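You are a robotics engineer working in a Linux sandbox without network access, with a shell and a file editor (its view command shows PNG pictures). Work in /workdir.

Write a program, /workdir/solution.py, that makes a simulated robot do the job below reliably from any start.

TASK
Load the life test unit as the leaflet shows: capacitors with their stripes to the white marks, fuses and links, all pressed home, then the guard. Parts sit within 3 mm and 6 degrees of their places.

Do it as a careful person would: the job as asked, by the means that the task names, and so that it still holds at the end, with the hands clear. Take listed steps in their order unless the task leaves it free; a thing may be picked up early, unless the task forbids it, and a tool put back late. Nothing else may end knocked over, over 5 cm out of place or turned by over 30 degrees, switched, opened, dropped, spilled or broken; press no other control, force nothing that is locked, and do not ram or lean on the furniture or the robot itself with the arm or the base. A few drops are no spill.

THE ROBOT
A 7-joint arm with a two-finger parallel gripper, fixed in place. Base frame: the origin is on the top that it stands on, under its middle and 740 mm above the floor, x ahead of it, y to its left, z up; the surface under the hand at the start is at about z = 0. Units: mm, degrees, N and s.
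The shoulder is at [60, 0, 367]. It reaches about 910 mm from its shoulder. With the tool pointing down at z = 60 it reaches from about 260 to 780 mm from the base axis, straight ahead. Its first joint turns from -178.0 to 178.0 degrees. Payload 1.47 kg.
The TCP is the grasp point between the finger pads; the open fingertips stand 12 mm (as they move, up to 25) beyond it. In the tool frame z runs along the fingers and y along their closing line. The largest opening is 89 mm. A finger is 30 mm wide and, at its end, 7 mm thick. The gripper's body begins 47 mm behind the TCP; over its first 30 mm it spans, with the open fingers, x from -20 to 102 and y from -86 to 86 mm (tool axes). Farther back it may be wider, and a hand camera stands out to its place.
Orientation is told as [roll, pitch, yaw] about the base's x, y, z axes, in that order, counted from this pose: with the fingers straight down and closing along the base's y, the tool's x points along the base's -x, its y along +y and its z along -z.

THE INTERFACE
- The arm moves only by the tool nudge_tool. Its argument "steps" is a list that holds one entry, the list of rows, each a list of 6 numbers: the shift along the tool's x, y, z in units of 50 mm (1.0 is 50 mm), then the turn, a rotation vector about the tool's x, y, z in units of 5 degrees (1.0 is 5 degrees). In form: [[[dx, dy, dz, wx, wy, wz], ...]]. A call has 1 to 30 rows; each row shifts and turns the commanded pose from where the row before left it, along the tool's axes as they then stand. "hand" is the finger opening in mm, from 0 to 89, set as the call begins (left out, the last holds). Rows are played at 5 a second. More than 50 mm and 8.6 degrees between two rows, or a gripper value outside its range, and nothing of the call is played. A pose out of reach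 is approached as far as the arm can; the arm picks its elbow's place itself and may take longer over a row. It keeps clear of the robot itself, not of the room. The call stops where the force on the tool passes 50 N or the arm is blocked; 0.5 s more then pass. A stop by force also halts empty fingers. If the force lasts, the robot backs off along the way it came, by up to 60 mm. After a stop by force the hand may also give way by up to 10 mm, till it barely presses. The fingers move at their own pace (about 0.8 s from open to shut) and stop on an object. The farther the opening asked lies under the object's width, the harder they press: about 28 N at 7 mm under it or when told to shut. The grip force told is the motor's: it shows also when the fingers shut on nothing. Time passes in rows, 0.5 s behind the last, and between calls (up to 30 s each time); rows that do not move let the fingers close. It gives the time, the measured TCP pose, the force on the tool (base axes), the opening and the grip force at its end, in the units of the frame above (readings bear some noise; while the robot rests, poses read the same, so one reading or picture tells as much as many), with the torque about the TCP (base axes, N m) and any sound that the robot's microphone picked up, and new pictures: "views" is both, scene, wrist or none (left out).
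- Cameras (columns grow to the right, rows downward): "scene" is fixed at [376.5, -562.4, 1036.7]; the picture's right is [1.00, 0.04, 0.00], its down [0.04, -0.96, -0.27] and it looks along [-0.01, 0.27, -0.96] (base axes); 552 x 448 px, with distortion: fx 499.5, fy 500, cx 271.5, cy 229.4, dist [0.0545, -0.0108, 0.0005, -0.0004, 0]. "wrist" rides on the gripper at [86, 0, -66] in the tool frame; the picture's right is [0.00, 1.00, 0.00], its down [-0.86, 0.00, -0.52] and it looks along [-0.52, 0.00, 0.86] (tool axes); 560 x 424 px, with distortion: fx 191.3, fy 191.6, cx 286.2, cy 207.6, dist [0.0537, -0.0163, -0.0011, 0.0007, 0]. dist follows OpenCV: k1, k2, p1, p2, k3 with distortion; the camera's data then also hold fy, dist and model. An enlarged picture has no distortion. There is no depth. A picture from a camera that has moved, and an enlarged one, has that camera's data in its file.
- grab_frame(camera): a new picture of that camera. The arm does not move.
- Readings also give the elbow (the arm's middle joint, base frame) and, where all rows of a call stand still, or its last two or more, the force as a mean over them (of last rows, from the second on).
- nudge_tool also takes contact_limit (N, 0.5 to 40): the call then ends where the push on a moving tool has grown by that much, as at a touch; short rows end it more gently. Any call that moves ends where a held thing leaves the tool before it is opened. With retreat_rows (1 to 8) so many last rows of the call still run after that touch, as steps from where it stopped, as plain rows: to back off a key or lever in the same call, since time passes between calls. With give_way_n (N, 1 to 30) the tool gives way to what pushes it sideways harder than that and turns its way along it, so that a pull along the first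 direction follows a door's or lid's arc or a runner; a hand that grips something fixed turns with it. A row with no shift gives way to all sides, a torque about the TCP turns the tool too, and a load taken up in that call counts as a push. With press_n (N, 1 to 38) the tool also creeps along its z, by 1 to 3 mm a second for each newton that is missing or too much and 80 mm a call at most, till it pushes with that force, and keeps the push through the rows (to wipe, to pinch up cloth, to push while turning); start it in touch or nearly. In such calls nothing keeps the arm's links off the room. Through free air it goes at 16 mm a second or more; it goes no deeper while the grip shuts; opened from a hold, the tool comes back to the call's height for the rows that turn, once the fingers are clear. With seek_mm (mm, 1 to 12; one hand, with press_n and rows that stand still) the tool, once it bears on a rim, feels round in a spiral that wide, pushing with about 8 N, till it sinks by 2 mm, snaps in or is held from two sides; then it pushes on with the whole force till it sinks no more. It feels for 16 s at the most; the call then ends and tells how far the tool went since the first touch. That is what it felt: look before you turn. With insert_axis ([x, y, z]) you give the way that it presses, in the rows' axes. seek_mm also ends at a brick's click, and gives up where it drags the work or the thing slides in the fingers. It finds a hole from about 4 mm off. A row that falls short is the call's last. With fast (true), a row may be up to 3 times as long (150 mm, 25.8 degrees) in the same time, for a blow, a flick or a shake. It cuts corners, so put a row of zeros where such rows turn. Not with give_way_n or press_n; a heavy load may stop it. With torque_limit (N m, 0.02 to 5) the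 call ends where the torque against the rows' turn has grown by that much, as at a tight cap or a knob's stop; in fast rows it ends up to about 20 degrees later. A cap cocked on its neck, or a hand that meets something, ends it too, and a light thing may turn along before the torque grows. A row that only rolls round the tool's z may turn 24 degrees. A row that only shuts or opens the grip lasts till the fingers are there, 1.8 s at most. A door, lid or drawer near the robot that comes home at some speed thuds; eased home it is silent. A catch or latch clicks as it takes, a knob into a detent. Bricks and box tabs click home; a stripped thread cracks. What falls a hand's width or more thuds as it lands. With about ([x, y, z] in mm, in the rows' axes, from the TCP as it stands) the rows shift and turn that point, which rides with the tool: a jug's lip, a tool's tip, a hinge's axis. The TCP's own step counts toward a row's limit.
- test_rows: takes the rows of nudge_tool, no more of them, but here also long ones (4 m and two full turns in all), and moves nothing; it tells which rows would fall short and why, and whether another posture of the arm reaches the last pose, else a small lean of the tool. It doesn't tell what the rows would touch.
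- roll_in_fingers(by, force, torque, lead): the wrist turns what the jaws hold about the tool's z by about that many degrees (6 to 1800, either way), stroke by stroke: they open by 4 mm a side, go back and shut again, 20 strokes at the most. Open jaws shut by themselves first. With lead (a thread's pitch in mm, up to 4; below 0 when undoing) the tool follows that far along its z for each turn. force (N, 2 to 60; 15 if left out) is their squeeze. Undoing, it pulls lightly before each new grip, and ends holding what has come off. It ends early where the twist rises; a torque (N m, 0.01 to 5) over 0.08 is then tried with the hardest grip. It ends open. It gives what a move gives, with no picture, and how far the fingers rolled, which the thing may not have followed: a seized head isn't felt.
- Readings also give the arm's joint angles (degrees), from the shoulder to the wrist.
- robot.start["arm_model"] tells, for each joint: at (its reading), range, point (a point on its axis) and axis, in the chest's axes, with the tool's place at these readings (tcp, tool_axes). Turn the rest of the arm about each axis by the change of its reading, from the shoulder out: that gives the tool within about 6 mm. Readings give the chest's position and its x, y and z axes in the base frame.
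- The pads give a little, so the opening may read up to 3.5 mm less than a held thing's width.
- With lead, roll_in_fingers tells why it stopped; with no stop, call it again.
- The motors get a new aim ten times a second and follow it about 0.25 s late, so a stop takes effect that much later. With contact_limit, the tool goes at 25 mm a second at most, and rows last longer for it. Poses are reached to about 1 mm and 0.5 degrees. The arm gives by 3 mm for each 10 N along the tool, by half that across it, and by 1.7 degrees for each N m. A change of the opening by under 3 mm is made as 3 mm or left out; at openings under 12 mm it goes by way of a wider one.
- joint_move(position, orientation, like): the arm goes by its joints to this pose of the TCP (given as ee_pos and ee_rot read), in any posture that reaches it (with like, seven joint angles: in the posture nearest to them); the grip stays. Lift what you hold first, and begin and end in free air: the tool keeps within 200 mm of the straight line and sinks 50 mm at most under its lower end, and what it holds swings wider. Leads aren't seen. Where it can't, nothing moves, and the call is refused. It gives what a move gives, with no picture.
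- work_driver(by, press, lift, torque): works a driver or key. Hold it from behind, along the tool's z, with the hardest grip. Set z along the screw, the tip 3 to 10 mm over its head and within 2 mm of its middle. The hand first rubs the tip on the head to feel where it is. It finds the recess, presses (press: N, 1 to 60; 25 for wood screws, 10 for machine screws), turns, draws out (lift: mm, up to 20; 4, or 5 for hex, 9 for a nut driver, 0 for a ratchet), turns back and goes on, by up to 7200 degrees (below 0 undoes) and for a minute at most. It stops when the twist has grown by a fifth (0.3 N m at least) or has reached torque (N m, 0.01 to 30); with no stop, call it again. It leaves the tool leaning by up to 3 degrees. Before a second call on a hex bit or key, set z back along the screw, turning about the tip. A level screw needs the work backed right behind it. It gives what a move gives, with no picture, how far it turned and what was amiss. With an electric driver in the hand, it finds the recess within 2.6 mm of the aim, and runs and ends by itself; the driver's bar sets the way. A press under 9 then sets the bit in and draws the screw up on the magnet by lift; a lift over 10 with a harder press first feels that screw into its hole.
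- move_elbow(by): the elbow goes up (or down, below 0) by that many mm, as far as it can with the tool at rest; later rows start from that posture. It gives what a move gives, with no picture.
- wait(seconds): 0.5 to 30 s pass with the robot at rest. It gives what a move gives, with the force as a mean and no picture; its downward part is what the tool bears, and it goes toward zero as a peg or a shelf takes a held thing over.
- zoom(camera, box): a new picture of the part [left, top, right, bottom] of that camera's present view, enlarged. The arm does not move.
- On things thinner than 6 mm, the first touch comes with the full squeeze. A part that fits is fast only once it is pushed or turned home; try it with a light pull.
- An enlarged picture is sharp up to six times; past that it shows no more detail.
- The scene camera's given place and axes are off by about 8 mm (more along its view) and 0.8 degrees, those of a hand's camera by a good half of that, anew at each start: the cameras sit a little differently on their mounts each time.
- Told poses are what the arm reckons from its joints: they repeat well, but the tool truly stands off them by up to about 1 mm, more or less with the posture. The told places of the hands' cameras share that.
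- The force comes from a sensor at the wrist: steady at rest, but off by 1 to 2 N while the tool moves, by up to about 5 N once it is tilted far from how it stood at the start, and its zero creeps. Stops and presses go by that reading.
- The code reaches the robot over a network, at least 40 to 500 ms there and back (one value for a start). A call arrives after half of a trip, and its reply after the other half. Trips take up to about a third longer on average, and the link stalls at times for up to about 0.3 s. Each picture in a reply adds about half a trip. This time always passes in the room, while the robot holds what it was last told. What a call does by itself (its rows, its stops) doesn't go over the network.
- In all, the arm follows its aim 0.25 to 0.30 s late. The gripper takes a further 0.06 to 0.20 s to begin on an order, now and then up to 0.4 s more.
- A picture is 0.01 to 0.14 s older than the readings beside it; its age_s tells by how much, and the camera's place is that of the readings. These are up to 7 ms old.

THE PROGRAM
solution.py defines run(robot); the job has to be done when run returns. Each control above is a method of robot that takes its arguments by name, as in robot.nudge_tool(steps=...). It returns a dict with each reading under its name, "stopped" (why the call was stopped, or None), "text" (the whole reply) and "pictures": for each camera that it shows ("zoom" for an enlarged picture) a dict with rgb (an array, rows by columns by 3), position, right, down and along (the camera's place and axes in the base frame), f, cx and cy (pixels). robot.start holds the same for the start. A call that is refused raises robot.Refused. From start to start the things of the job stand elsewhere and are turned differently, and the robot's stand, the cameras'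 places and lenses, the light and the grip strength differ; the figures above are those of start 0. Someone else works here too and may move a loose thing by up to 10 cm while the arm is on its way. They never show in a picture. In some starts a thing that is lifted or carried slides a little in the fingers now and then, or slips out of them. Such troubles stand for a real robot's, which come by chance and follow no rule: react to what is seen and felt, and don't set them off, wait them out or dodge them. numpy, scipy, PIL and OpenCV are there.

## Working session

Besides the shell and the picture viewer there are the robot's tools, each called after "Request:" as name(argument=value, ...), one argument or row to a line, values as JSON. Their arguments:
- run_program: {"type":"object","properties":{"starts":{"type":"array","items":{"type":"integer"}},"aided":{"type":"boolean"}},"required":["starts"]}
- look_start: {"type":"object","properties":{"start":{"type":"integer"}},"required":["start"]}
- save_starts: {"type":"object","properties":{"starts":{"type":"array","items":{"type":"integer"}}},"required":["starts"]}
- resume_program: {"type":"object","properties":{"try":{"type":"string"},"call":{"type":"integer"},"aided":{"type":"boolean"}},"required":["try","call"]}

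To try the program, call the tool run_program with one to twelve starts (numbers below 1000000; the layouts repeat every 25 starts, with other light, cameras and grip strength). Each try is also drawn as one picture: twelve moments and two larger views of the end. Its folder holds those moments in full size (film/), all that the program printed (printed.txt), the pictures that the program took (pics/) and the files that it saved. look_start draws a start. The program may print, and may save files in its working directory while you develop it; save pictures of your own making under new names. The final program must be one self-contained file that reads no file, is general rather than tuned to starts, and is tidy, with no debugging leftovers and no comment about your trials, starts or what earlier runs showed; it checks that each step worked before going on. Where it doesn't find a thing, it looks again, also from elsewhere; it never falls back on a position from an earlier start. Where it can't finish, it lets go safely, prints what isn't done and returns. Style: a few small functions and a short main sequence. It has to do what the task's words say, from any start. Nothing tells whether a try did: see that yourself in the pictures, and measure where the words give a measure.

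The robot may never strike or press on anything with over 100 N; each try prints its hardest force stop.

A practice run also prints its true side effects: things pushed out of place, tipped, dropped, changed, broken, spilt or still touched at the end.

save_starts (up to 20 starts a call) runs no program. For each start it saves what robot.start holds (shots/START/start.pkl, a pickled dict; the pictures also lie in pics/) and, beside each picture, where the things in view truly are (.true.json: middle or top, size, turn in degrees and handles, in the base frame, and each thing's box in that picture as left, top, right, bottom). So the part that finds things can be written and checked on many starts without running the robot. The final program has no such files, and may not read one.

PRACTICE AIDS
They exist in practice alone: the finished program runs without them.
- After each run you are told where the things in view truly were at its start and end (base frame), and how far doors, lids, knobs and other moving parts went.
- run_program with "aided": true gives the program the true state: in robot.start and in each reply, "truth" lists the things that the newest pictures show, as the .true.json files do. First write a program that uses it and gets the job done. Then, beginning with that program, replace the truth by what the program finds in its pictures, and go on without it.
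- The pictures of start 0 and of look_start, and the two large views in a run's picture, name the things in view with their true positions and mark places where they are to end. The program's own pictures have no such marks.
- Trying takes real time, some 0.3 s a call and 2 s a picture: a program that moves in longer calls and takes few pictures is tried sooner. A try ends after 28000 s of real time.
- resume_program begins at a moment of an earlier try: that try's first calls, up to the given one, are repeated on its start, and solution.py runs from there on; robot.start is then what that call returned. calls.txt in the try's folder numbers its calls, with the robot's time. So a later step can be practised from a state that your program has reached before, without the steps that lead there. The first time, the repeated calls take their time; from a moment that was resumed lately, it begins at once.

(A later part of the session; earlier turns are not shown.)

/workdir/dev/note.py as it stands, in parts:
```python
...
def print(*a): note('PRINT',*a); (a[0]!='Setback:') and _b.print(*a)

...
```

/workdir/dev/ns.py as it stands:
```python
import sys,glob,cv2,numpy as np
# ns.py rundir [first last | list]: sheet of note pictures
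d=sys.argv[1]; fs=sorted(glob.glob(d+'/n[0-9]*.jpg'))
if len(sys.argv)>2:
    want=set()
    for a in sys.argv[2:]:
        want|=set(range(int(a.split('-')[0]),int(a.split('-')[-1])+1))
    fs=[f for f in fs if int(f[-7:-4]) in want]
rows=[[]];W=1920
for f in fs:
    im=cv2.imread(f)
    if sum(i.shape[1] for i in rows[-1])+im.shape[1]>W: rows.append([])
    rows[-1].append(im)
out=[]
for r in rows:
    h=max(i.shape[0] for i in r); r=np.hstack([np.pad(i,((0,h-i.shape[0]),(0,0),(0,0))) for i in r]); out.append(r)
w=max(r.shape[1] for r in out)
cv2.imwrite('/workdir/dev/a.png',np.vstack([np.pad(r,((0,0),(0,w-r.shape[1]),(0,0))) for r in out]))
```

```bash
cd /workdir; for s in 7 23; do echo == $s; grep -n -A14 "===== cover" runs/021_start$s/log.txt | cut -c1-220; done; echo; grep -A14 "===== cover" runs/021_start2/log.txt | cut -c1-220
```

```text
== 7
212:t785 c507 cpu78  ===== cover call 507
213-t792 c513 cpu80 [057] measure guard at [370.  -16.5  71.6] z[-0.02  0.02 -1.  ] sup [1.   0.72] col [0.99 0.96] mar 48 | err [ 0.5  0.1 48.1] tilt 0 yaw 90/-90
214-t797 c516 cpu81  find_unit 0.67 1.07 1.00
215-t806 c520 cpu84 [058] hover guard at [369.7 -16.6  71.4] z[ 0.03 -0.    1.  ] sup 1.0 col 0.99 mar 0 0.33 1.87 | err [-1.   0.5 -1. ] tilt 0 yaw 90/-90
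216-t811 c522 cpu84  down False [ 0.27 -0.07  0.14] [0.2, 0.5, 0.2] 
217-t813 c523 cpu84  grip 49.90 50 28.20 [-1.0, 0.9, 1.3]
218-t817 c527 cpu84 [059] held guard at [368.8 -16.6 115.9] z[ 0.07 -0.    1.  ] sup 1.0 col 1.0 mar 0 [-0.2 -0.6 -0.4 -4.2  0.2  0.3] | err [-3.   0.5 -1.5] tilt 0 yaw 90/-90
219-t823 c531 cpu85 [060] held guard at [ 568.6 -240.3  140.8] z[ 0.01 -0.    1.  ] sup 1.0 col 0.99 mar 0 [-0.4  0.1 -0.  -0.4  0.1  0.1] | err [-2.5  0.8 -1.7] tilt 4 yaw 89/-91
220-t827 c533 cpu85  settle [ 0.27 -0.48 -0.04 -0.25 -0.14 -0.06]
221-t829 c534 cpu85  sink [-0.17  1.03 13.36] True [0.3, 0.7, -1.4]
222-t829 c534 cpu85  PRINT Setback: the guard does not go down between its tabs
223-t829 c534 cpu85  SETBACK the guard does not go down between its tabs
224-t847 c539 cpu85  sink [-1.57  0.21  4.12] True [0.5, 0.7, -2.1]
225-t855 c544 cpu86  find_unit 0.65 0.19 0.00
226-t872 c557 cpu87  posture differs [-17.   2.  19. 118.  -1.  53.   3.] [  2.   2.  -0. 118.  -0.  52.   2.]
== 23
191:t808 c555 cpu136  ===== cover call 555
192-t826 c563 cpu138 [076] measure guard at [ 646.2 -391.8   71.1] z[-0.  0. -1.] sup [0.93 0.93] col [0.94 0.98] mar 67 | err [ 0.3 -0.9 47.6] tilt 0 yaw -45/-45
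193-t829 c566 cpu139  find_unit 0.61 0.82 0.00
194-t837 c570 cpu142 [077] hover guard at [ 647.2 -393.    71.2] z[ 0.02 -0.02  1.  ] sup 0.75 col 0.77 mar 0 1.53 1.66 | err [ 0.7 -1.5 -1.3] tilt 0 yaw -45/-45
195-t841 c572 cpu142  down False [ 0.4  -0.03  0.37] [0.3, 0.2, 0.1] 
196-t843 c573 cpu142  grip 14.00 13 28.20 [0.7, 0.0, -0.3]
197-t846 c577 cpu142 [078] held guard at [ 646.7 -393.2  117.3] z[ 0.01 -0.    1.  ] sup 0.78 col 0.58 mar 0 [ 0.1 -0.   1.3 -0.1  0.2  0.4] | err [ 0.6 -2.2 -0.2] tilt 0 yaw -45/-45
198-t852 c581 cpu143 [079] held guard at [ 414.2 -278.9  141.3] z[-0.  0.  1.] sup 0.7 col 0.57 mar 0 [ 0.1 -0.1  1.4 -0.   0.2  0.5] | err [ 1.3 -2.  -0.2] tilt 0 yaw -45/-45
199-t855 c583 cpu143  settle [-0.73  0.22  0.19 -0.23 -0.15 -0.06]
200-t858 c585 cpu143  sink [ 0.27 -0.11  9.78] True [0.7, -0.1, -1.9]
201-t858 c585 cpu143  PRINT Setback: the guard does not go down between its tabs
202-t858 c585 cpu143  SETBACK the guard does not go down between its tabs
203-t878 c590 cpu143  sink [ 0.02 -0.4   1.51] True [0.1, 0.1, -2.0]
204-t882 c592 cpu143  PRINT CAP setbacks
205-t882 c592 cpu143  END wall 1223.65

t683 c440 cpu93  ===== cover call 440
t691 c446 cpu94 [049] measure guard at [ 645.3 -390.7   70.5] z[-0.02 -0.02 -1.  ] sup [1. 1.] col [0.99 1.  ] mar 61 | err [-0.3  0.7 47. ] tilt 0 yaw -45/135
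t695 c449 cpu95  find_unit 0.63 1.53 0.00
t703 c453 cpu98 [050] hover guard at [ 645.6 -390.7   70.5] z[ 0.01 -0.01  1.  ] sup 1.0 col 0.99 mar 0 0.30 0.63 | err [-0.6  0.5 -2. ] tilt 0 yaw -45/135
t708 c455 cpu98  down False [ 0.14 -0.08  0.57] [-0.6, 0.3, 0.2] 
t709 c456 cpu98  grip 14.00 13 28.00 [-0.7, 0.4, 0.7]
t713 c460 cpu99 [051] held guard at [ 645.4 -390.5  115.2] z[ 0. -0.  1.] sup 0.8 col 0.98 mar 0 [ 0.1 -0.  -0.2  0.  -0.2  0. ] | err [-0.6  0.6 42.7] tilt 0 yaw -45/135
t717 c463 cpu99 [052] held guard at [ 414.5 -278.1  140.7] z[ 0.01 -0.    1.  ] sup 0.7 col 0.98 mar 0 [ 0.2 -0.1 -0.  -0.  -0.3 -0.1] | err [-231.8  113.    68.2] tilt 0 yaw -45/135
t720 c465 cpu99  settle [-0.14 -0.39 -0.23 -0.39 -0.11  0.16]
t726 c467 cpu99  sink [-0.52 -0.9  -0.7 ] False [1.8, 2.7, 0.5]
t738 c475 cpu101 [053] measure guard at [ 413.  -278.7   96.8] z[-0.17  0.04 -0.98] sup [0.97 0.76] col [0.99 0.98] mar 57 | err [-228.8  111.3   72.9] tilt 0 yaw -45/135
t738 c475 cpu101  guard [1.8 1.8] [179.87   0.18]
t738 c475 cpu101  END wall 1055.23
```

```bash
cd /workdir; grep -h "touch\| push" runs/021_start21/log.txt runs/021_start7/log.txt | cut -c1-130 | head -60; grep -A200 "sight socket9" runs/021_start12/log.txt | grep "peck\|held" | cut -c1-170 | head -50
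```

```text
t211 c144 cpu51  touch [ 0.11 -0.2   5.75] [0.4, 0.1, 0.4]
t213 c146 cpu51    push [ 0.   0.  -2.2] [0. 0. 0.] [-1.9 -0.1  4.8] False None
t214 c147 cpu51    push [-0.9 -0.  -4.4] [ 0.5 -0.2 -0.3] [-1.7  0.1  8.2] False None
t215 c148 cpu51    push [-1.9 -0.1 -6.6] [ 0.8  0.  -0.9] [-1.5 -0.1 10.9] False None
t217 c149 cpu51    push [-2.7 -0.1 -8.8] [ 0.7 -0.2 -2.2] [-1.6 -0.4 12.7] False None
t218 c150 cpu51    push [ -3.6  -0.2 -11. ] [-0.1 -0.2 -4.7] [-0.3 -0.3 10.4] True snap
t281 c195 cpu55  touch [ 0.05 -0.14  7.17] [0.5, 0.3, 0.0]
t283 c197 cpu55    push [ 0.   0.  -2.2] [ 0.5 -0.4 -0.4] [-0.7 -0.5  3.4] False None
t284 c198 cpu55    push [-0.8 -0.  -4.4] [ 0.2 -0.5 -1.6] [-1.1 -0.6  6. ] False None
t286 c199 cpu55    push [-1.6 -0.1 -6.6] [ 0.  -0.3 -2.9] [-1.3 -0.7  8.1] False None
t287 c200 cpu55    push [-2.4 -0.2 -8.8] [-0.3 -0.5 -4.3] [-1.1 -0.6  9. ] False None
t288 c201 cpu55    push [ -3.3  -0.3 -11. ] [-0.5 -0.5 -5.6] [-0.2 -0.2  8.7] False None
t290 c202 cpu55    push [ -4.   -0.3 -13.2] [-0.4 -0.5 -7.5] [0.1 0.  9.8] True snap
t704 c485 cpu76  touch [ 0.11 -0.44  6.38] [0.3, 0.0, 0.6]
t706 c487 cpu76    push [ 0.   0.  -2.2] [ 0.3  0.  -0.2] [-1.4 -0.1  4.1] False None
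t708 c488 cpu76    push [-0.9  0.  -4.4] [ 0.6 -0.1 -0.9] [-0.7 -0.6  6. ] False None
t709 c489 cpu76    push [-1.6 -0.1 -6.6] [ 0.4  0.  -2.1] [-0.8 -0.4  7.9] False None
t710 c490 cpu76    push [-2.4 -0.1 -8.8] [-0.1 -0.3 -4.2] [-0.8 -0.3  8.8] False None
t712 c491 cpu76    push [ -3.2  -0.1 -11. ] [-0.2 -0.3 -5.6] [-0.6 -0.4  8.9] True snap
t858 c589 cpu88  touch [ 0.13 -0.38  6.46] [0.4, 0.3, 0.9]
t860 c591 cpu88    push [ 0.   0.  -2.2] [ 0.1 -0.3 -0.1] [-1.7 -0.5  4.1] False None
t861 c592 cpu88    push [-0.9 -0.1 -4.4] [ 0.4  0.  -0.3] [-1.1 -0.5  6.5] False None
t862 c593 cpu88    push [-1.7 -0.2 -6.6] [ 0.6  0.1 -1. ] [-1.3 -0.4  9.1] False None
t864 c594 cpu88    push [-2.6 -0.3 -8.8] [ 0.5 -0.3 -1.8] [-0.9 -0.4 11. ] False None
t865 c595 cpu88    push [ -3.4  -0.4 -11. ] [ 0.3 -0.5 -2.3] [-1.5 -0.2 14.1] False None
t866 c596 cpu88    push [ -4.3  -0.4 -13.2] [-0.5 -0.7 -6.5] [-0.2  0.2 10.4] True snap
t238 c151 cpu55  touch [ 0.47 -0.48  6.24] [0.1, 0.5, 0.3]
t241 c153 cpu55    push [ 0.   0.  -2.2] [ 0.8 -0.1  0. ] [-0.3  0.7  3.9] False None
t242 c154 cpu55    push [-0.7  0.4 -4.4] [0.4 0.1 0. ] [-0.7  0.1  6.9] False None
t243 c155 cpu55    push [-1.4  0.6 -6.6] [ 0.7 -0.1 -0.4] [-0.7  0.4 10. ] False None
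t245 c156 cpu55    push [-2.1  1.  -8.8] [ 0.7 -0.4 -1.2] [-0.8  0.3 13.3] False None
t246 c157 cpu55    push [ -2.8   1.3 -11. ] [ 0.8 -0.3 -2.1] [-1.6  0.4 16.9] False None
t247 c158 cpu55    push [ -3.7   1.6 -13.2] [-0.2  0.  -4.9] [-0.5  0.8 14.1] True snap
t309 c196 cpu59  touch [ 0.72 -0.08  6.63] [0.4, 0.3, -0.1]
t311 c198 cpu59    push [ 0.   0.  -2.2] [ 0.5 -0.1 -0.5] [-0.6  0.6  2.7] False None
t313 c199 cpu59    push [-0.7  0.4 -4.4] [ 0.  -0.1 -0.8] [-1.   1.2  5.5] False None
t314 c200 cpu59    push [-1.4  0.9 -6.6] [-0.4  0.  -2.1] [-1.2  0.2  7.7] False None
t315 c201 cpu59    push [-2.2  1.2 -8.8] [-0.6  0.2 -3.3] [-0.1  0.7  8.6] False None
t317 c202 cpu59    push [ -2.8   1.6 -11. ] [-0.6  0.1 -5.5] [0.  0.4 9.3] True snap
t589 c378 cpu68  touch [0.47 0.15 8.24] [0.3, 0.4, 0.0]
t592 c380 cpu68    push [ 0.   0.  -2.2] [ 0.7  0.  -0.3] [0.4 0.8 3.4] False None
t593 c381 cpu68    push [-0.5  0.4 -4.4] [ 0.9 -0.2 -0.5] [0.1 0.5 6.3] False None
t594 c382 cpu68    push [-1.1  0.8 -6.6] [ 0.9 -0.2 -2.1] [0.7 0.  6.5] False None
t596 c383 cpu68    push [-1.5  1.2 -8.8] [ 1.3 -0.4 -2.6] [-0.2  0.7 10.4] False None
t597 c384 cpu68    push [ -2.2   1.6 -11. ] [ 1.3 -0.3 -2.8] [-0.4  0.6 12.3] False None
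t598 c385 cpu68    push [ -2.8   2.  -13.2] [ 1.1 -0.4 -3.6] [-0.2  1.1 15.7] False None
t600 c386 cpu68    push [ -3.4   2.5 -15.4] [ 1.6 -0.3 -4.1] [-1.5  1.1 19. ] False None
t601 c387 cpu68    push [ -4.2   3.  -17.6] [ 0.6  0.3 -7.7] [ 1.4 -0.1 14. ] True snap
t663 c426 cpu70  touch [0.36 0.42 7.04] [0.3, 0.5, -0.2]
t665 c428 cpu70    push [ 0.   0.  -2.2] [ 0.4 -0.5 -0.2] [0.  1.1 3.5] False None
t667 c429 cpu70    push [-0.5  0.5 -4.4] [ 0.4 -0.3 -1.2] [-0.5  1.2  5.6] False None
t668 c430 cpu70    push [-1.2  1.1 -6.6] [ 0.2 -0.1 -2.2] [-0.8  0.8  7.2] False None
t669 c431 cpu70    push [-1.8  1.6 -8.8] [ 0.  -0.3 -3. ] [-0.3  0.8  8.8] False None
t671 c432 cpu70    push [ -2.4   2.1 -11. ] [-0.3  0.  -4.7] [-0.3  0.6  9.3] False None
t672 c433 cpu70    push [ -3.    2.5 -13.2] [-0.3  0.1 -6.6] [1.  0.1 9.2] True snap
t768 c494 cpu78  touch [ 0.54 -0.22  6.85] [0.3, 0.8, 0.3]
t771 c496 cpu78    push [ 0.   0.  -2.2] [ 0.5 -0.1 -0.1] [-1.   1.   3.6] False None
t772 c497 cpu78    push [-0.7  0.5 -4.4] [ 0.3  0.  -0.1] [-1.   0.   6.2] False None
t774 c498 cpu78    push [-1.4  0.9 -6.6] [ 0.  -0.3 -1.2] [-0.6  0.2  9.9] False None
t775 c499 cpu78    push [-2.   1.3 -8.8] [ 0.3 -0.6 -1.4] [-1.6 -0.1 12.7] False None
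t676 c450 cpu106  peck 1.50 [-0.56 -0.69  4.56] True [-1.1, -0.6, -0.9] [-0.12, 0.05, 0.14]
t678 c451 cpu106  peck 4 [-0.56 -0.69  4.56] True [-1.1, 0.1, 0.2] [-0.1, 0.08, 0.11]
t679 c452 cpu106  peck 6 [-0.46 -0.69  4.56] True [-1.6, -0.1, 0.3] [-0.11, 0.07, 0.1]
t683 c455 cpu106  peck 1.50 [0.15 0.23 5.22] True [-0.6, 0.5, -0.3] [-0.06, 0.01, 0.04]
t685 c456 cpu106  peck 4 [0.05 0.23 5.12] True [-0.9, 0.9, 0.1] [-0.07, 0.03, 0.03]
t689 c459 cpu106  peck 1.50 [0.73 0.99 5.81] True [-0.4, 0.3, -0.2] [-0.07, 0.02, 0.04]
t690 c460 cpu106  peck 4 [0.73 0.99 5.81] True [-0.6, 0.7, 0.0] [-0.09, 0.01, 0.06]
t694 c463 cpu106  peck 1.50 [-0.54 -0.64  4.51] True [-1.2, -0.2, -0.3] [-0.05, 0.03, 0.12]
t696 c464 cpu106  peck 4 [-0.54 -0.64  4.51] True [-1.5, 0.1, 0.3] [-0.02, 0.05, 0.1]
t697 c465 cpu106  peck 6 [-0.32 -0.44  4.66] True [-1.4, 0.1, 0.2] [-0.05, 0.05, 0.03]
t701 c468 cpu106  peck 1.50 [-1.22 -1.7   5.62] True [-0.4, 0.6, -0.3] [-0.02, -0.02, 0.04]
t702 c469 cpu106  peck 4 [-1.25 -1.57  5.52] True [-0.3, 0.7, -0.4] [-0.04, 0.0, 0.03]
t706 c472 cpu106  peck 1.50 [ 0.67 -0.01  5.66] True [-0.5, 0.7, -0.1] [-0.11, 0.0, 0.06]
t708 c473 cpu106  peck 4 [ 0.72 -0.04  5.62] True [-0.4, 0.6, -0.2] [-0.08, 0.01, 0.03]
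t711 c476 cpu106  peck 1.50 [-1.46 -0.24  4.78] True [-0.2, 1.0, -0.4] [-0.11, 0.05, 0.13]
t713 c477 cpu106  peck 4 [-1.14 -0.38  3.92] True [-0.5, 0.4, 0.1] [-0.08, 0.05, 0.13]
t715 c478 cpu106  peck 6 [-1.14 -0.38  3.92] True [-0.9, 0.3, 0.2] [-0.09, 0.02, 0.15]
t719 c481 cpu106  peck 1.50 [1.82 2.26 5.92] True [-0.5, 0.2, 0.4] [-0.01, -0.02, 0.03]
t720 c482 cpu106  peck 4 [2.12 2.16 5.92] True [-0.5, 0.4, 0.2] [-0.05, 0.01, 0.04]
t722 c485 cpu106 [033] held link at [ 463.2 -267.1   65.5] z[ 0. -0.  1.] sup 0.88 col 0.08 mar 0 [ 0.2 -0.6 -0.6 -0.1 -0.  -0. ] | err [-0.8 -1.1 -1.5] tilt 1 yaw -43/13
t725 c487 cpu106  peck 1.50 [0.41 0.69 5.78] True [-0.4, 0.6, 0.2] [-0.09, 0.01, 0.06]
t727 c488 cpu106  peck 4 [0.41 0.69 5.78] True [-0.4, 0.7, 0.1] [-0.1, 0.03, 0.05]
t730 c491 cpu106  peck 1.50 [1.9  2.14 5.86] True [-0.6, 0.6, 0.0] [-0.1, -0.05, 0.07]
t732 c492 cpu106  peck 4 [1.5  2.14 5.86] True [-0.7, 0.9, 0.0] [-0.1, -0.04, 0.09]
t735 c495 cpu106  peck 1.50 [2.11 0.09 5.98] True [-0.4, 0.8, -0.2] [-0.1, 0.0, 0.07]
t737 c496 cpu106  peck 4 [1.93 0.94 5.72] True [-0.5, 1.0, 0.2] [-0.11, 0.01, 0.06]
t740 c499 cpu106  peck 1.50 [-0.8  -0.39  4.7 ] True [-2.0, -1.0, 1.0] [-0.11, 0.05, 0.13]
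t742 c500 cpu106  peck 4 [-0.98 -0.27  4.16] True [-1.7, -0.4, 0.8] [-0.14, 0.05, 0.12]
t744 c501 cpu106  peck 6 [-0.91 -0.17  4.13] True [-1.3, 0.0, 0.3] [-0.12, 0.01, 0.14]
t748 c504 cpu106  peck 1.50 [ 0.03 -1.5   5.54] True [-0.4, 0.9, -0.5] [-0.13, 0.02, 0.06]
t749 c505 cpu106  peck 4 [ 0.   -1.43  5.42] True [-0.4, 0.7, -0.2] [-0.08, -0.01, 0.06]
t753 c508 cpu106  peck 1.50 [0.2  0.87 5.62] True [-0.2, 0.5, -0.1] [-0.07, 0.01, 0.05]
t755 c509 cpu106  peck 4 [0.27 0.9  5.52] True [-0.7, 0.9, 0.3] [-0.09, -0.01, 0.07]
t758 c512 cpu106  peck 1.50 [-1.   -0.19  4.41] True [-1.6, -1.0, 1.4] [-0.15, 0.02, 0.16]
t760 c513 cpu106  peck 4 [-1.07 -0.15  3.95] True [-1.4, -1.1, 0.7] [-0.11, 0.0, 0.17]
t762 c514 cpu106  peck 6 [-1.12 -0.12  3.89] True [-1.5, -0.1, 0.3] [-0.14, 0.06, 0.16]
t766 c517 cpu106  peck 1.50 [-0.9  -0.29  4.61] True [-0.8, 0.3, 0.0] [-0.08, 0.01, 0.09]
t768 c518 cpu106  peck 4 [-1.03 -0.3   4.12] True [-1.4, 0.0, 0.7] [-0.1, 0.01, 0.13]
t770 c519 cpu106  peck 6 [-0.86  0.01  3.99] True [-0.9, -0.3, 0.1] [-0.08, 0.04, 0.1]
t772 c522 cpu106 [034] held link at [ 461.2 -269.2   65.7] z[0.01 0.01 1.  ] sup 0.92 col 0.08 mar 0 [-0.2 -1.1 -0.7 -0.   0.   0.1] | err [-0.9 -0.2 -1.3] tilt 0 yaw -43
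t775 c524 cpu106  peck 1.50 [-1.38 -1.43  5.22] True [-0.2, 0.6, -0.4] [-0.06, 0.0, 0.03]
t777 c525 cpu106  peck 4 [-1.53 -0.76  4.25] True [2.0, 0.8, -0.4] [-0.06, -0.1, 0.15]
t779 c526 cpu106  peck 6 [-1.54 -0.64  4.08] True [0.5, 0.9, -0.2] [-0.08, -0.03, 0.13]
t783 c529 cpu106  peck 1.50 [0.56 1.36 5.88] True [-0.6, 0.4, 0.3] [-0.06, -0.02, 0.05]
t784 c530 cpu106  peck 4 [0.69 1.43 5.88] True [-0.7, 0.5, 0.1] [-0.06, -0.04, 0.05]
t788 c533 cpu106  peck 1.50 [ 0.63 -0.4   5.9 ] True [-0.4, 0.3, -0.1] [-0.07, -0.01, 0.05]
t789 c534 cpu106  peck 4 [ 0.73 -0.3   5.9 ] True [-0.8, 0.6, -0.1] [-0.07, -0.03, 0.07]
t793 c537 cpu106  peck 1.50 [-1.66 -2.12  5.28] True [-0.7, 0.9, -0.3] [-0.07, -0.04, 0.07]
t795 c538 cpu106  peck 4 [-1.96 -2.02  5.28] True [-0.5, 0.9, 0.0] [-0.05, -0.02, 0.05]
t798 c541 cpu106  peck 1.50 [0.07 0.52 5.85] True [-0.5, 0.4, -0.5] [-0.08, -0.02, 0.05]
```

```bash
cd /workdir; python dev/ns.py runs/021_start7 57-60; cp dev/a.png dev/b.png; python dev/ns.py runs/021_start23 76-79; python - <<'E'
import cv2,numpy as np,glob
a=cv2.imread('/workdir/dev/a.png');b=cv2.imread('/workdir/dev/b.png')
w=max(a.shape[1],b.shape[1])
fs=sorted(glob.glob('/workdir/runs/021_start7/pics/*zoom.png'))
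print(fs[-12:])
cv2.imwrite('/workdir/dev/a.png',np.vstack([np.pad(x,((0,0),(0,w-x.shape[1]),(0,0))) for x in (b,a)]))
E
ls runs/021_start7/film
```

```text
['/workdir/runs/021_start7/pics/572_zoom.png', '/workdir/runs/021_start7/pics/580_zoom.png', '/workdir/runs/021_start7/pics/584_zoom.png', '/workdir/runs/021_start7/pics/598_zoom.png', '/workdir/runs/021_start7/pics/601_zoom.png', '/workdir/runs/021_start7/pics/604_zoom.png', '/workdir/runs/021_start7/pics/607_zoom.png', '/workdir/runs/021_start7/pics/610_zoom.png', '/workdir/runs/021_start7/pics/613_zoom.png', '/workdir/runs/021_start7/pics/616_zoom.png', '/workdir/runs/021_start7/pics/619_zoom.png', '/workdir/runs/021_start7/pics/622_zoom.png']
00_0s.png
01_38s.png
02_77s.png
03_112s.png
04_159s.png
05_222s.png
06_276s.png
07_385s.png
08_530s.png
09_656s.png
10_768s.png
11_891s.png
```

View /workdir/dev/a.png

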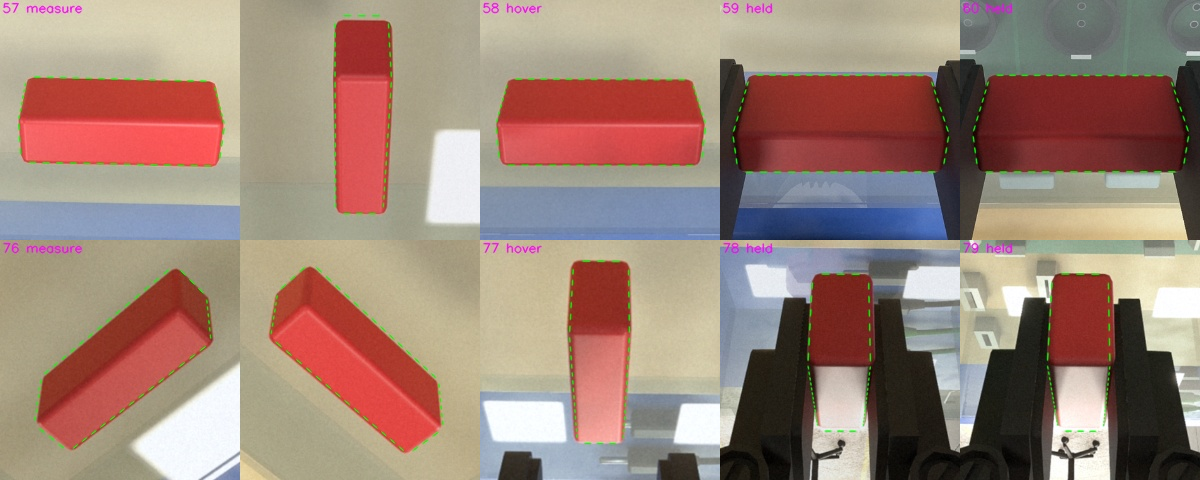

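```bash
cd /workdir; echo == 2; grep -A22 "===== 8" runs/021_start2/log.txt | cut -c1-230; echo == 9; grep -A14 "===== 9\|===== 10" runs/021_start9/log.txt | cut -c1-230; echo == 23;  grep -A100 "===== 8" runs/021_start23/log.txt | grep "MOVE\|measure\|SETB" | cut -c1-230
```

```text
== 2
t567 c371 cpu74  ===== 8 call 371
t567 c371 cpu76  MOVE socket8 orange fuse [ 331.18 -445.14    9.28] False True 6.67 0.28 55.00 0.82 [ 203.9 -254.9   20.3  -55.  -133.    69.2] 28.80 38.80
t578 c376 cpu76 [044] hover orange fuse at [ 331.1 -444.9    9.3] z[ 0.  0. -1.] sup 0.96 col 0.45 mar 0 0.24 0.36 | err [ 0.1  0.1 -1.1] tilt 180 yaw -39/141
t582 c378 cpu76  down False [ 0.07 -0.25  0.63] [-0.3, 0.2, 0.2] 
t583 c379 cpu76  grip 28.80 28.80 27.80 [-0.2, 0.4, 0.3]
t587 c383 cpu76 [045] held orange fuse at [ 331.  -445.5   53.2] z[ 0. -0. -1.] sup 0.89 col 0.45 mar 0 [-0.  -0.5  0.8 -0.4 -0.1  0.2] | err [-0.  -0.5 -0.2] tilt 180 yaw -39/141
t587 c384 cpu76  refused joint_move was refused: it found no way there; nothing moved [-58.  34.  -1. 115.   1.  30.  68.] [-30.  22.  -8. 125.  67. -22.  17.] [ 323.7 -454.5   74.9   77.3 -162.4    0.3] [ 413.5 -479.1  251.2   70
t591 c387 cpu76  refused joint_move was refused: it found no way there; nothing moved [-29.  22. -10. 125.  67. -22.  18.] [ -3.  10. -15. 134. 133. -75. -34.] [ 413.5 -479.2  252.2   70.4 -144.1   70.5] [ 211.6 -247.1  327.1   48
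t597 c392 cpu77 [046] held orange fuse at [ 204.2 -253.9   63.3] z[-0.55 -0.54 -0.64] sup 0.64 col 0.83 mar 0 [ 0.   1.8  0.7 -5.   0.4 -0.4] | err [0.3 0.1 2.8] tilt 125 yaw -45/135
t602 c394 cpu77  sink [-0.05 -0.2   3.97] True [-0.1, 0.2, 0.7]
t602 c394 cpu77  PRINT Setback: the orange fuse does not come down on its place
t602 c394 cpu77  SETBACK the orange fuse does not come down on its place
t606 c397 cpu77  refused joint_move was refused: it found no way there; nothing moved [ -2.  32. -11. 135. 131. -63. -15.] [-29.  29.  -7. 127.  63. -14.  30.] [ 212.1 -245.1  211.7   46.7 -112.8   27.8] [ 432.4 -423.1  152.9  -72
t625 c403 cpu77  sink [1.13 0.94 3.1 ] True [-0.1, 0.2, 0.4]
t631 c408 cpu78  find_unit 0.74 0.68 0.00
t669 c432 cpu90 [047] measure blue capacitor at [259.6  21.7  26.5] z[ 0.31 -0.95 -0.1 ] sup [0.79 0.86] col [0.84 0.74] mar 431 | err [-0.3  1.5 -0.2] tilt 90 yaw -161/-155
t683 c440 cpu93 [048] measure orange fuse at [ 333.5 -442.8   10.5] z[ 0.    0.01 -1.  ] sup [0.9  0.88] col [0.42 0.43] mar 152 | err [-0.5 -0.9 -0.9] tilt 175 yaw -39/-39
t683 c440 cpu93  stock []
t683 c440 cpu93  ===== cover call 440
t691 c446 cpu94 [049] measure guard at [ 645.3 -390.7   70.5] z[-0.02 -0.02 -1.  ] sup [1. 1.] col [0.99 1.  ] mar 61 | err [-0.3  0.7 47. ] tilt 0 yaw -45/135
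t695 c449 cpu95  find_unit 0.63 1.53 0.00
t703 c453 cpu98 [050] hover guard at [ 645.6 -390.7   70.5] z[ 0.01 -0.01  1.  ] sup 1.0 col 0.99 mar 0 0.30 0.63 | err [-0.6  0.5 -2. ] tilt 0 yaw -45/135
t708 c455 cpu98  down False [ 0.14 -0.08  0.57] [-0.6, 0.3, 0.2] 
== 9
t264 c180 cpu54  ===== 9 call 180
t264 c180 cpu58  MOVE socket9 link [ 442.06 -532.27   17.13] False True 4.25 8.09 7.50 -0.13 [ 536.9 -218.    17.   -84.9  -35.2   35.2] 30.00 40.00
t274 c184 cpu58 [023] hover link at [ 441.7 -532.3   17. ] z[ 0.27 -0.96  0.  ] sup 0.97 col 0.9 mar 0 0.42 0.55 | err [-1.   0.5 -1. ] tilt 90 yaw 16/-164
t279 c186 cpu58  down False [-0.44  0.05  0.33] [0.0, 0.0, -0.3] 
t280 c187 cpu58  grip 30.00 30.00 28.40 [0.0, 0.0, 0.0]
t284 c191 cpu58 [024] held link at [ 441.3 -532.4   61.4] z[ 0.27 -0.96 -0.  ] sup 0.91 col 0.79 mar 0 [ 0.8  0.3  0.  -0.7 -0.  -0.1] | err [-0.4  0.3 -0.6] tilt 90 yaw 16/-164
t291 c195 cpu59 [025] held link at [ 536.7 -218.4   62.3] z[-0.71  0.7   0.01] sup 0.79 col 0.84 mar 0 [ 0.6  0.1  0.2 -0.4 -0.2  0. ] | err [-0.  -0.6 -0.8] tilt 90 yaw -135/45
t296 c197 cpu59  sink [ 0.17 -0.28 -0.06] True [0.2, -0.1, 0.4]
t306 c205 cpu61 [026] measure link at [ 535.9 -217.6   16.3] z[-0.7   0.72  0.02] sup [0.99 1.  ] col [0.93 0.96] mar 457 | err [ 0.1  0.1 -1.8] tilt 90 yaw -136/44
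t306 c205 cpu62  MOVE socket9 link [ 535.92 -217.57   16.33] True True 7.83 51.56 37.53 -0.61 [ 406.4 -376.3   58.8    0.    -0.    38.8] 30.00 40.00
t310 c208 cpu63  find_unit 0.60 1.30 1.00
t316 c212 cpu63 [027] hover link at [ 536.3 -217.4   16.3] z[-0.69  0.72  0.01] sup 1.0 col 1.0 mar 0 0.38 0.24 | err [ 0.4  0.3 -1.8] tilt 90 yaw -136/44
t320 c214 cpu63  down False [-0.01 -0.13  0.28] [-0.2, 0.0, -0.5] 
t321 c215 cpu63  grip 30.00 30.00 28.00 [-0.2, 0.3, -0.4]
t325 c219 cpu63 [028] held link at [ 536.1 -216.7   61.1] z[-0.7   0.72  0.02] sup 0.79 col 0.99 mar 0 [ 0.1  0.2 -0.1  0.  -0.  -0.1] | err [ 0.3 -0.  -2. ] tilt 90 yaw -136/44
--
t505 c333 cpu89  ===== 10 call 333
t505 c333 cpu89  MOVE socket10 link [ 535.9  -217.68   16.61] True True 8.44 53.11 37.53 -0.61 [ 451.7 -339.7   58.8    0.    -0.    38.8] 30.00 40.00
t509 c336 cpu90  find_unit 0.70 1.31 1.00
t515 c340 cpu90 [041] hover link at [ 535.9 -217.5   16.6] z[-0.7   0.72 -0.01] sup 1.0 col 0.99 mar 0 0.17 0.10 | err [ 0.1  0.2 -1.4] tilt 90 yaw -136/44
t520 c342 cpu90  down False [-0.06 -0.3  -0.69] [-0.4, 0.1, -0.3] 
t521 c343 cpu90  grip 30.00 30.00 28.00 [-0.6, 0.2, 0.0]
t525 c347 cpu90 [042] held link at [ 536.4 -217.3   61.3] z[-0.7   0.72 -0.01] sup 0.78 col 0.99 mar 0 [ 0.1  0.4 -0.4  0.1 -0.  -0.1] | err [-0.4  0.4 -1.7] tilt 90 yaw -136/44
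t525 c347 cpu90  PRINT Setback: the pose is out of reach
t525 c347 cpu90  SETBACK the pose is out of reach
t541 c351 cpu91  sink [ 1.97 -1.34  0.14] True [-0.6, 0.0, 0.3]
t545 c353 cpu91  PRINT CAP setbacks
t545 c353 cpu91  END wall 776.41
== 23
t482 c332 cpu82  MOVE socket8 orange fuse [ 555.21 -284.58   15.82] False False 5.13 15.00 15.00 0.26 [ 516.3 -197.9   16.2   41.3 -100.2 -101.2] 23.00 33.00
t520 c354 cpu85 [045] measure orange fuse at [ 516.3 -198.1   15.8] z[-0.77  0.63 -0.  ] sup [0.86 0.89] col [1.   0.97] mar 746 | err [-0.3 -0.6 -1.2] tilt 90 yaw -129/-129
t520 c354 cpu86  MOVE socket8 orange fuse [ 516.32 -198.08   15.75] False True 1.94 0.15 0.00 -0.00 [ 516.3 -197.9   16.1   41.8 -100.9 -100.9] 28.80 38.80
t555 c378 cpu90 [049] measure orange fuse at [ 516.4 -198.3   16. ] z[-0.71  0.7   0.  ] sup [0.89 0.98] col [0.96 0.99] mar 814 | err [ 0.3 -0.3 -1. ] tilt 90 yaw -135/45
t555 c378 cpu92  MOVE socket8 orange fuse [ 516.38 -198.35   16.04] False True 1.77 1.02 0.00 -0.00 [ 516.3 -197.9   16.1  -84.9  -35.2   35.2] 28.80 38.80
t589 c402 cpu95 [053] measure orange fuse at [ 517.2 -198.3   15.9] z[-0.7   0.71  0.  ] sup [0.9  0.99] col [0.85 1.  ] mar 781 | err [ 0.1 -0.3 -1.1] tilt 90 yaw -135/-135
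t589 c402 cpu97  MOVE socket8 orange fuse [ 517.16 -198.32   15.88] False True 1.77 0.91 0.00 -0.00 [ 516.3 -197.9   16.1   41.8 -100.9 -100.9] 28.80 38.80
t624 c426 cpu100 [057] measure orange fuse at [ 516.3 -198.1   15.9] z[-0.71  0.71  0.  ] sup [0.9  0.97] col [0.96 1.  ] mar 767 | err [ 0.3 -0.1 -1.1] tilt 90 yaw -135/-135
t624 c426 cpu101  MOVE socket8 orange fuse [ 516.31 -198.12   15.89] False True 1.77 0.98 0.00 -0.00 [ 516.3 -197.9   16.1   41.8 -100.9 -100.9] 28.80 38.80
t658 c450 cpu105 [061] measure orange fuse at [ 516.5 -197.9   16. ] z[-0.71  0.71  0.  ] sup [0.89 0.99] col [0.96 1.  ] mar 764 | err [ 0.4  0.1 -1. ] tilt 90 yaw -135/-135
t658 c450 cpu106  MOVE socket8 orange fuse [ 516.45 -197.92   15.99] False True 1.76 0.88 0.00 -0.00 [ 516.3 -197.9   16.1   41.8 -100.9 -100.9] 28.80 38.80
t691 c474 cpu109 [065] measure orange fuse at [ 516.8 -198.2   16.1] z[-0.7   0.71  0.  ] sup [0.91 0.98] col [0.94 0.99] mar 794 | err [-0.2 -0.2 -1. ] tilt 90 yaw -135/45
t691 c474 cpu111  MOVE socket8 orange fuse [ 516.83 -198.21   16.05] False True 1.94 1.12 0.00 -0.00 [ 516.3 -197.9   16.1  -84.9  -35.2   35.2] 28.80 38.80
t724 c498 cpu114 [069] measure orange fuse at [ 517.4 -198.9   16.2] z[-0.7   0.71  0.  ] sup [0.89 0.98] col [0.97 0.99] mar 778 | err [ 0.3 -0.9 -0.8] tilt 90 yaw -136/45
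t724 c498 cpu116  MOVE socket8 orange fuse [ 517.38 -198.89   16.21] False True 1.94 1.18 0.00 -0.00 [ 516.3 -197.9   16.1  -84.9  -35.2   35.2] 28.80 38.80
t758 c522 cpu119 [073] measure orange fuse at [ 517.1 -198.8   16.1] z[-0.7   0.71  0.  ] sup [0.89 0.98] col [0.97 0.99] mar 819 | err [ 0.1 -0.8 -0.9] tilt 90 yaw -136/44
t758 c522 cpu119  SETBACK the orange fuse would not go home
t801 c551 cpu133 [074] measure blue capacitor at [298.2 -15.   26. ] z[ 0.09 -1.    0.  ] sup [0.63 0.92] col [0.81 0.67] mar 419 | err [-0.1 -0.  -1. ] tilt 90 yaw 5/5
t808 c555 cpu136 [075] measure blue capacitor at [298.2 -15.   26.2] z[ 0.09 -1.   -0.  ] sup [0.75 0.92 0.94] col [0.81 0.67 0.6 ] mar 444 | err [-0.  -0.  -0.7] tilt 90 yaw 5/2
t826 c563 cpu138 [076] measure guard at [ 646.2 -391.8   71.1] z[-0.  0. -1.] sup [0.93 0.93] col [0.94 0.98] mar 67 | err [ 0.3 -0.9 47.6] tilt 0 yaw -45/-45
t858 c585 cpu143  SETBACK the guard does not go down between its tabs
```

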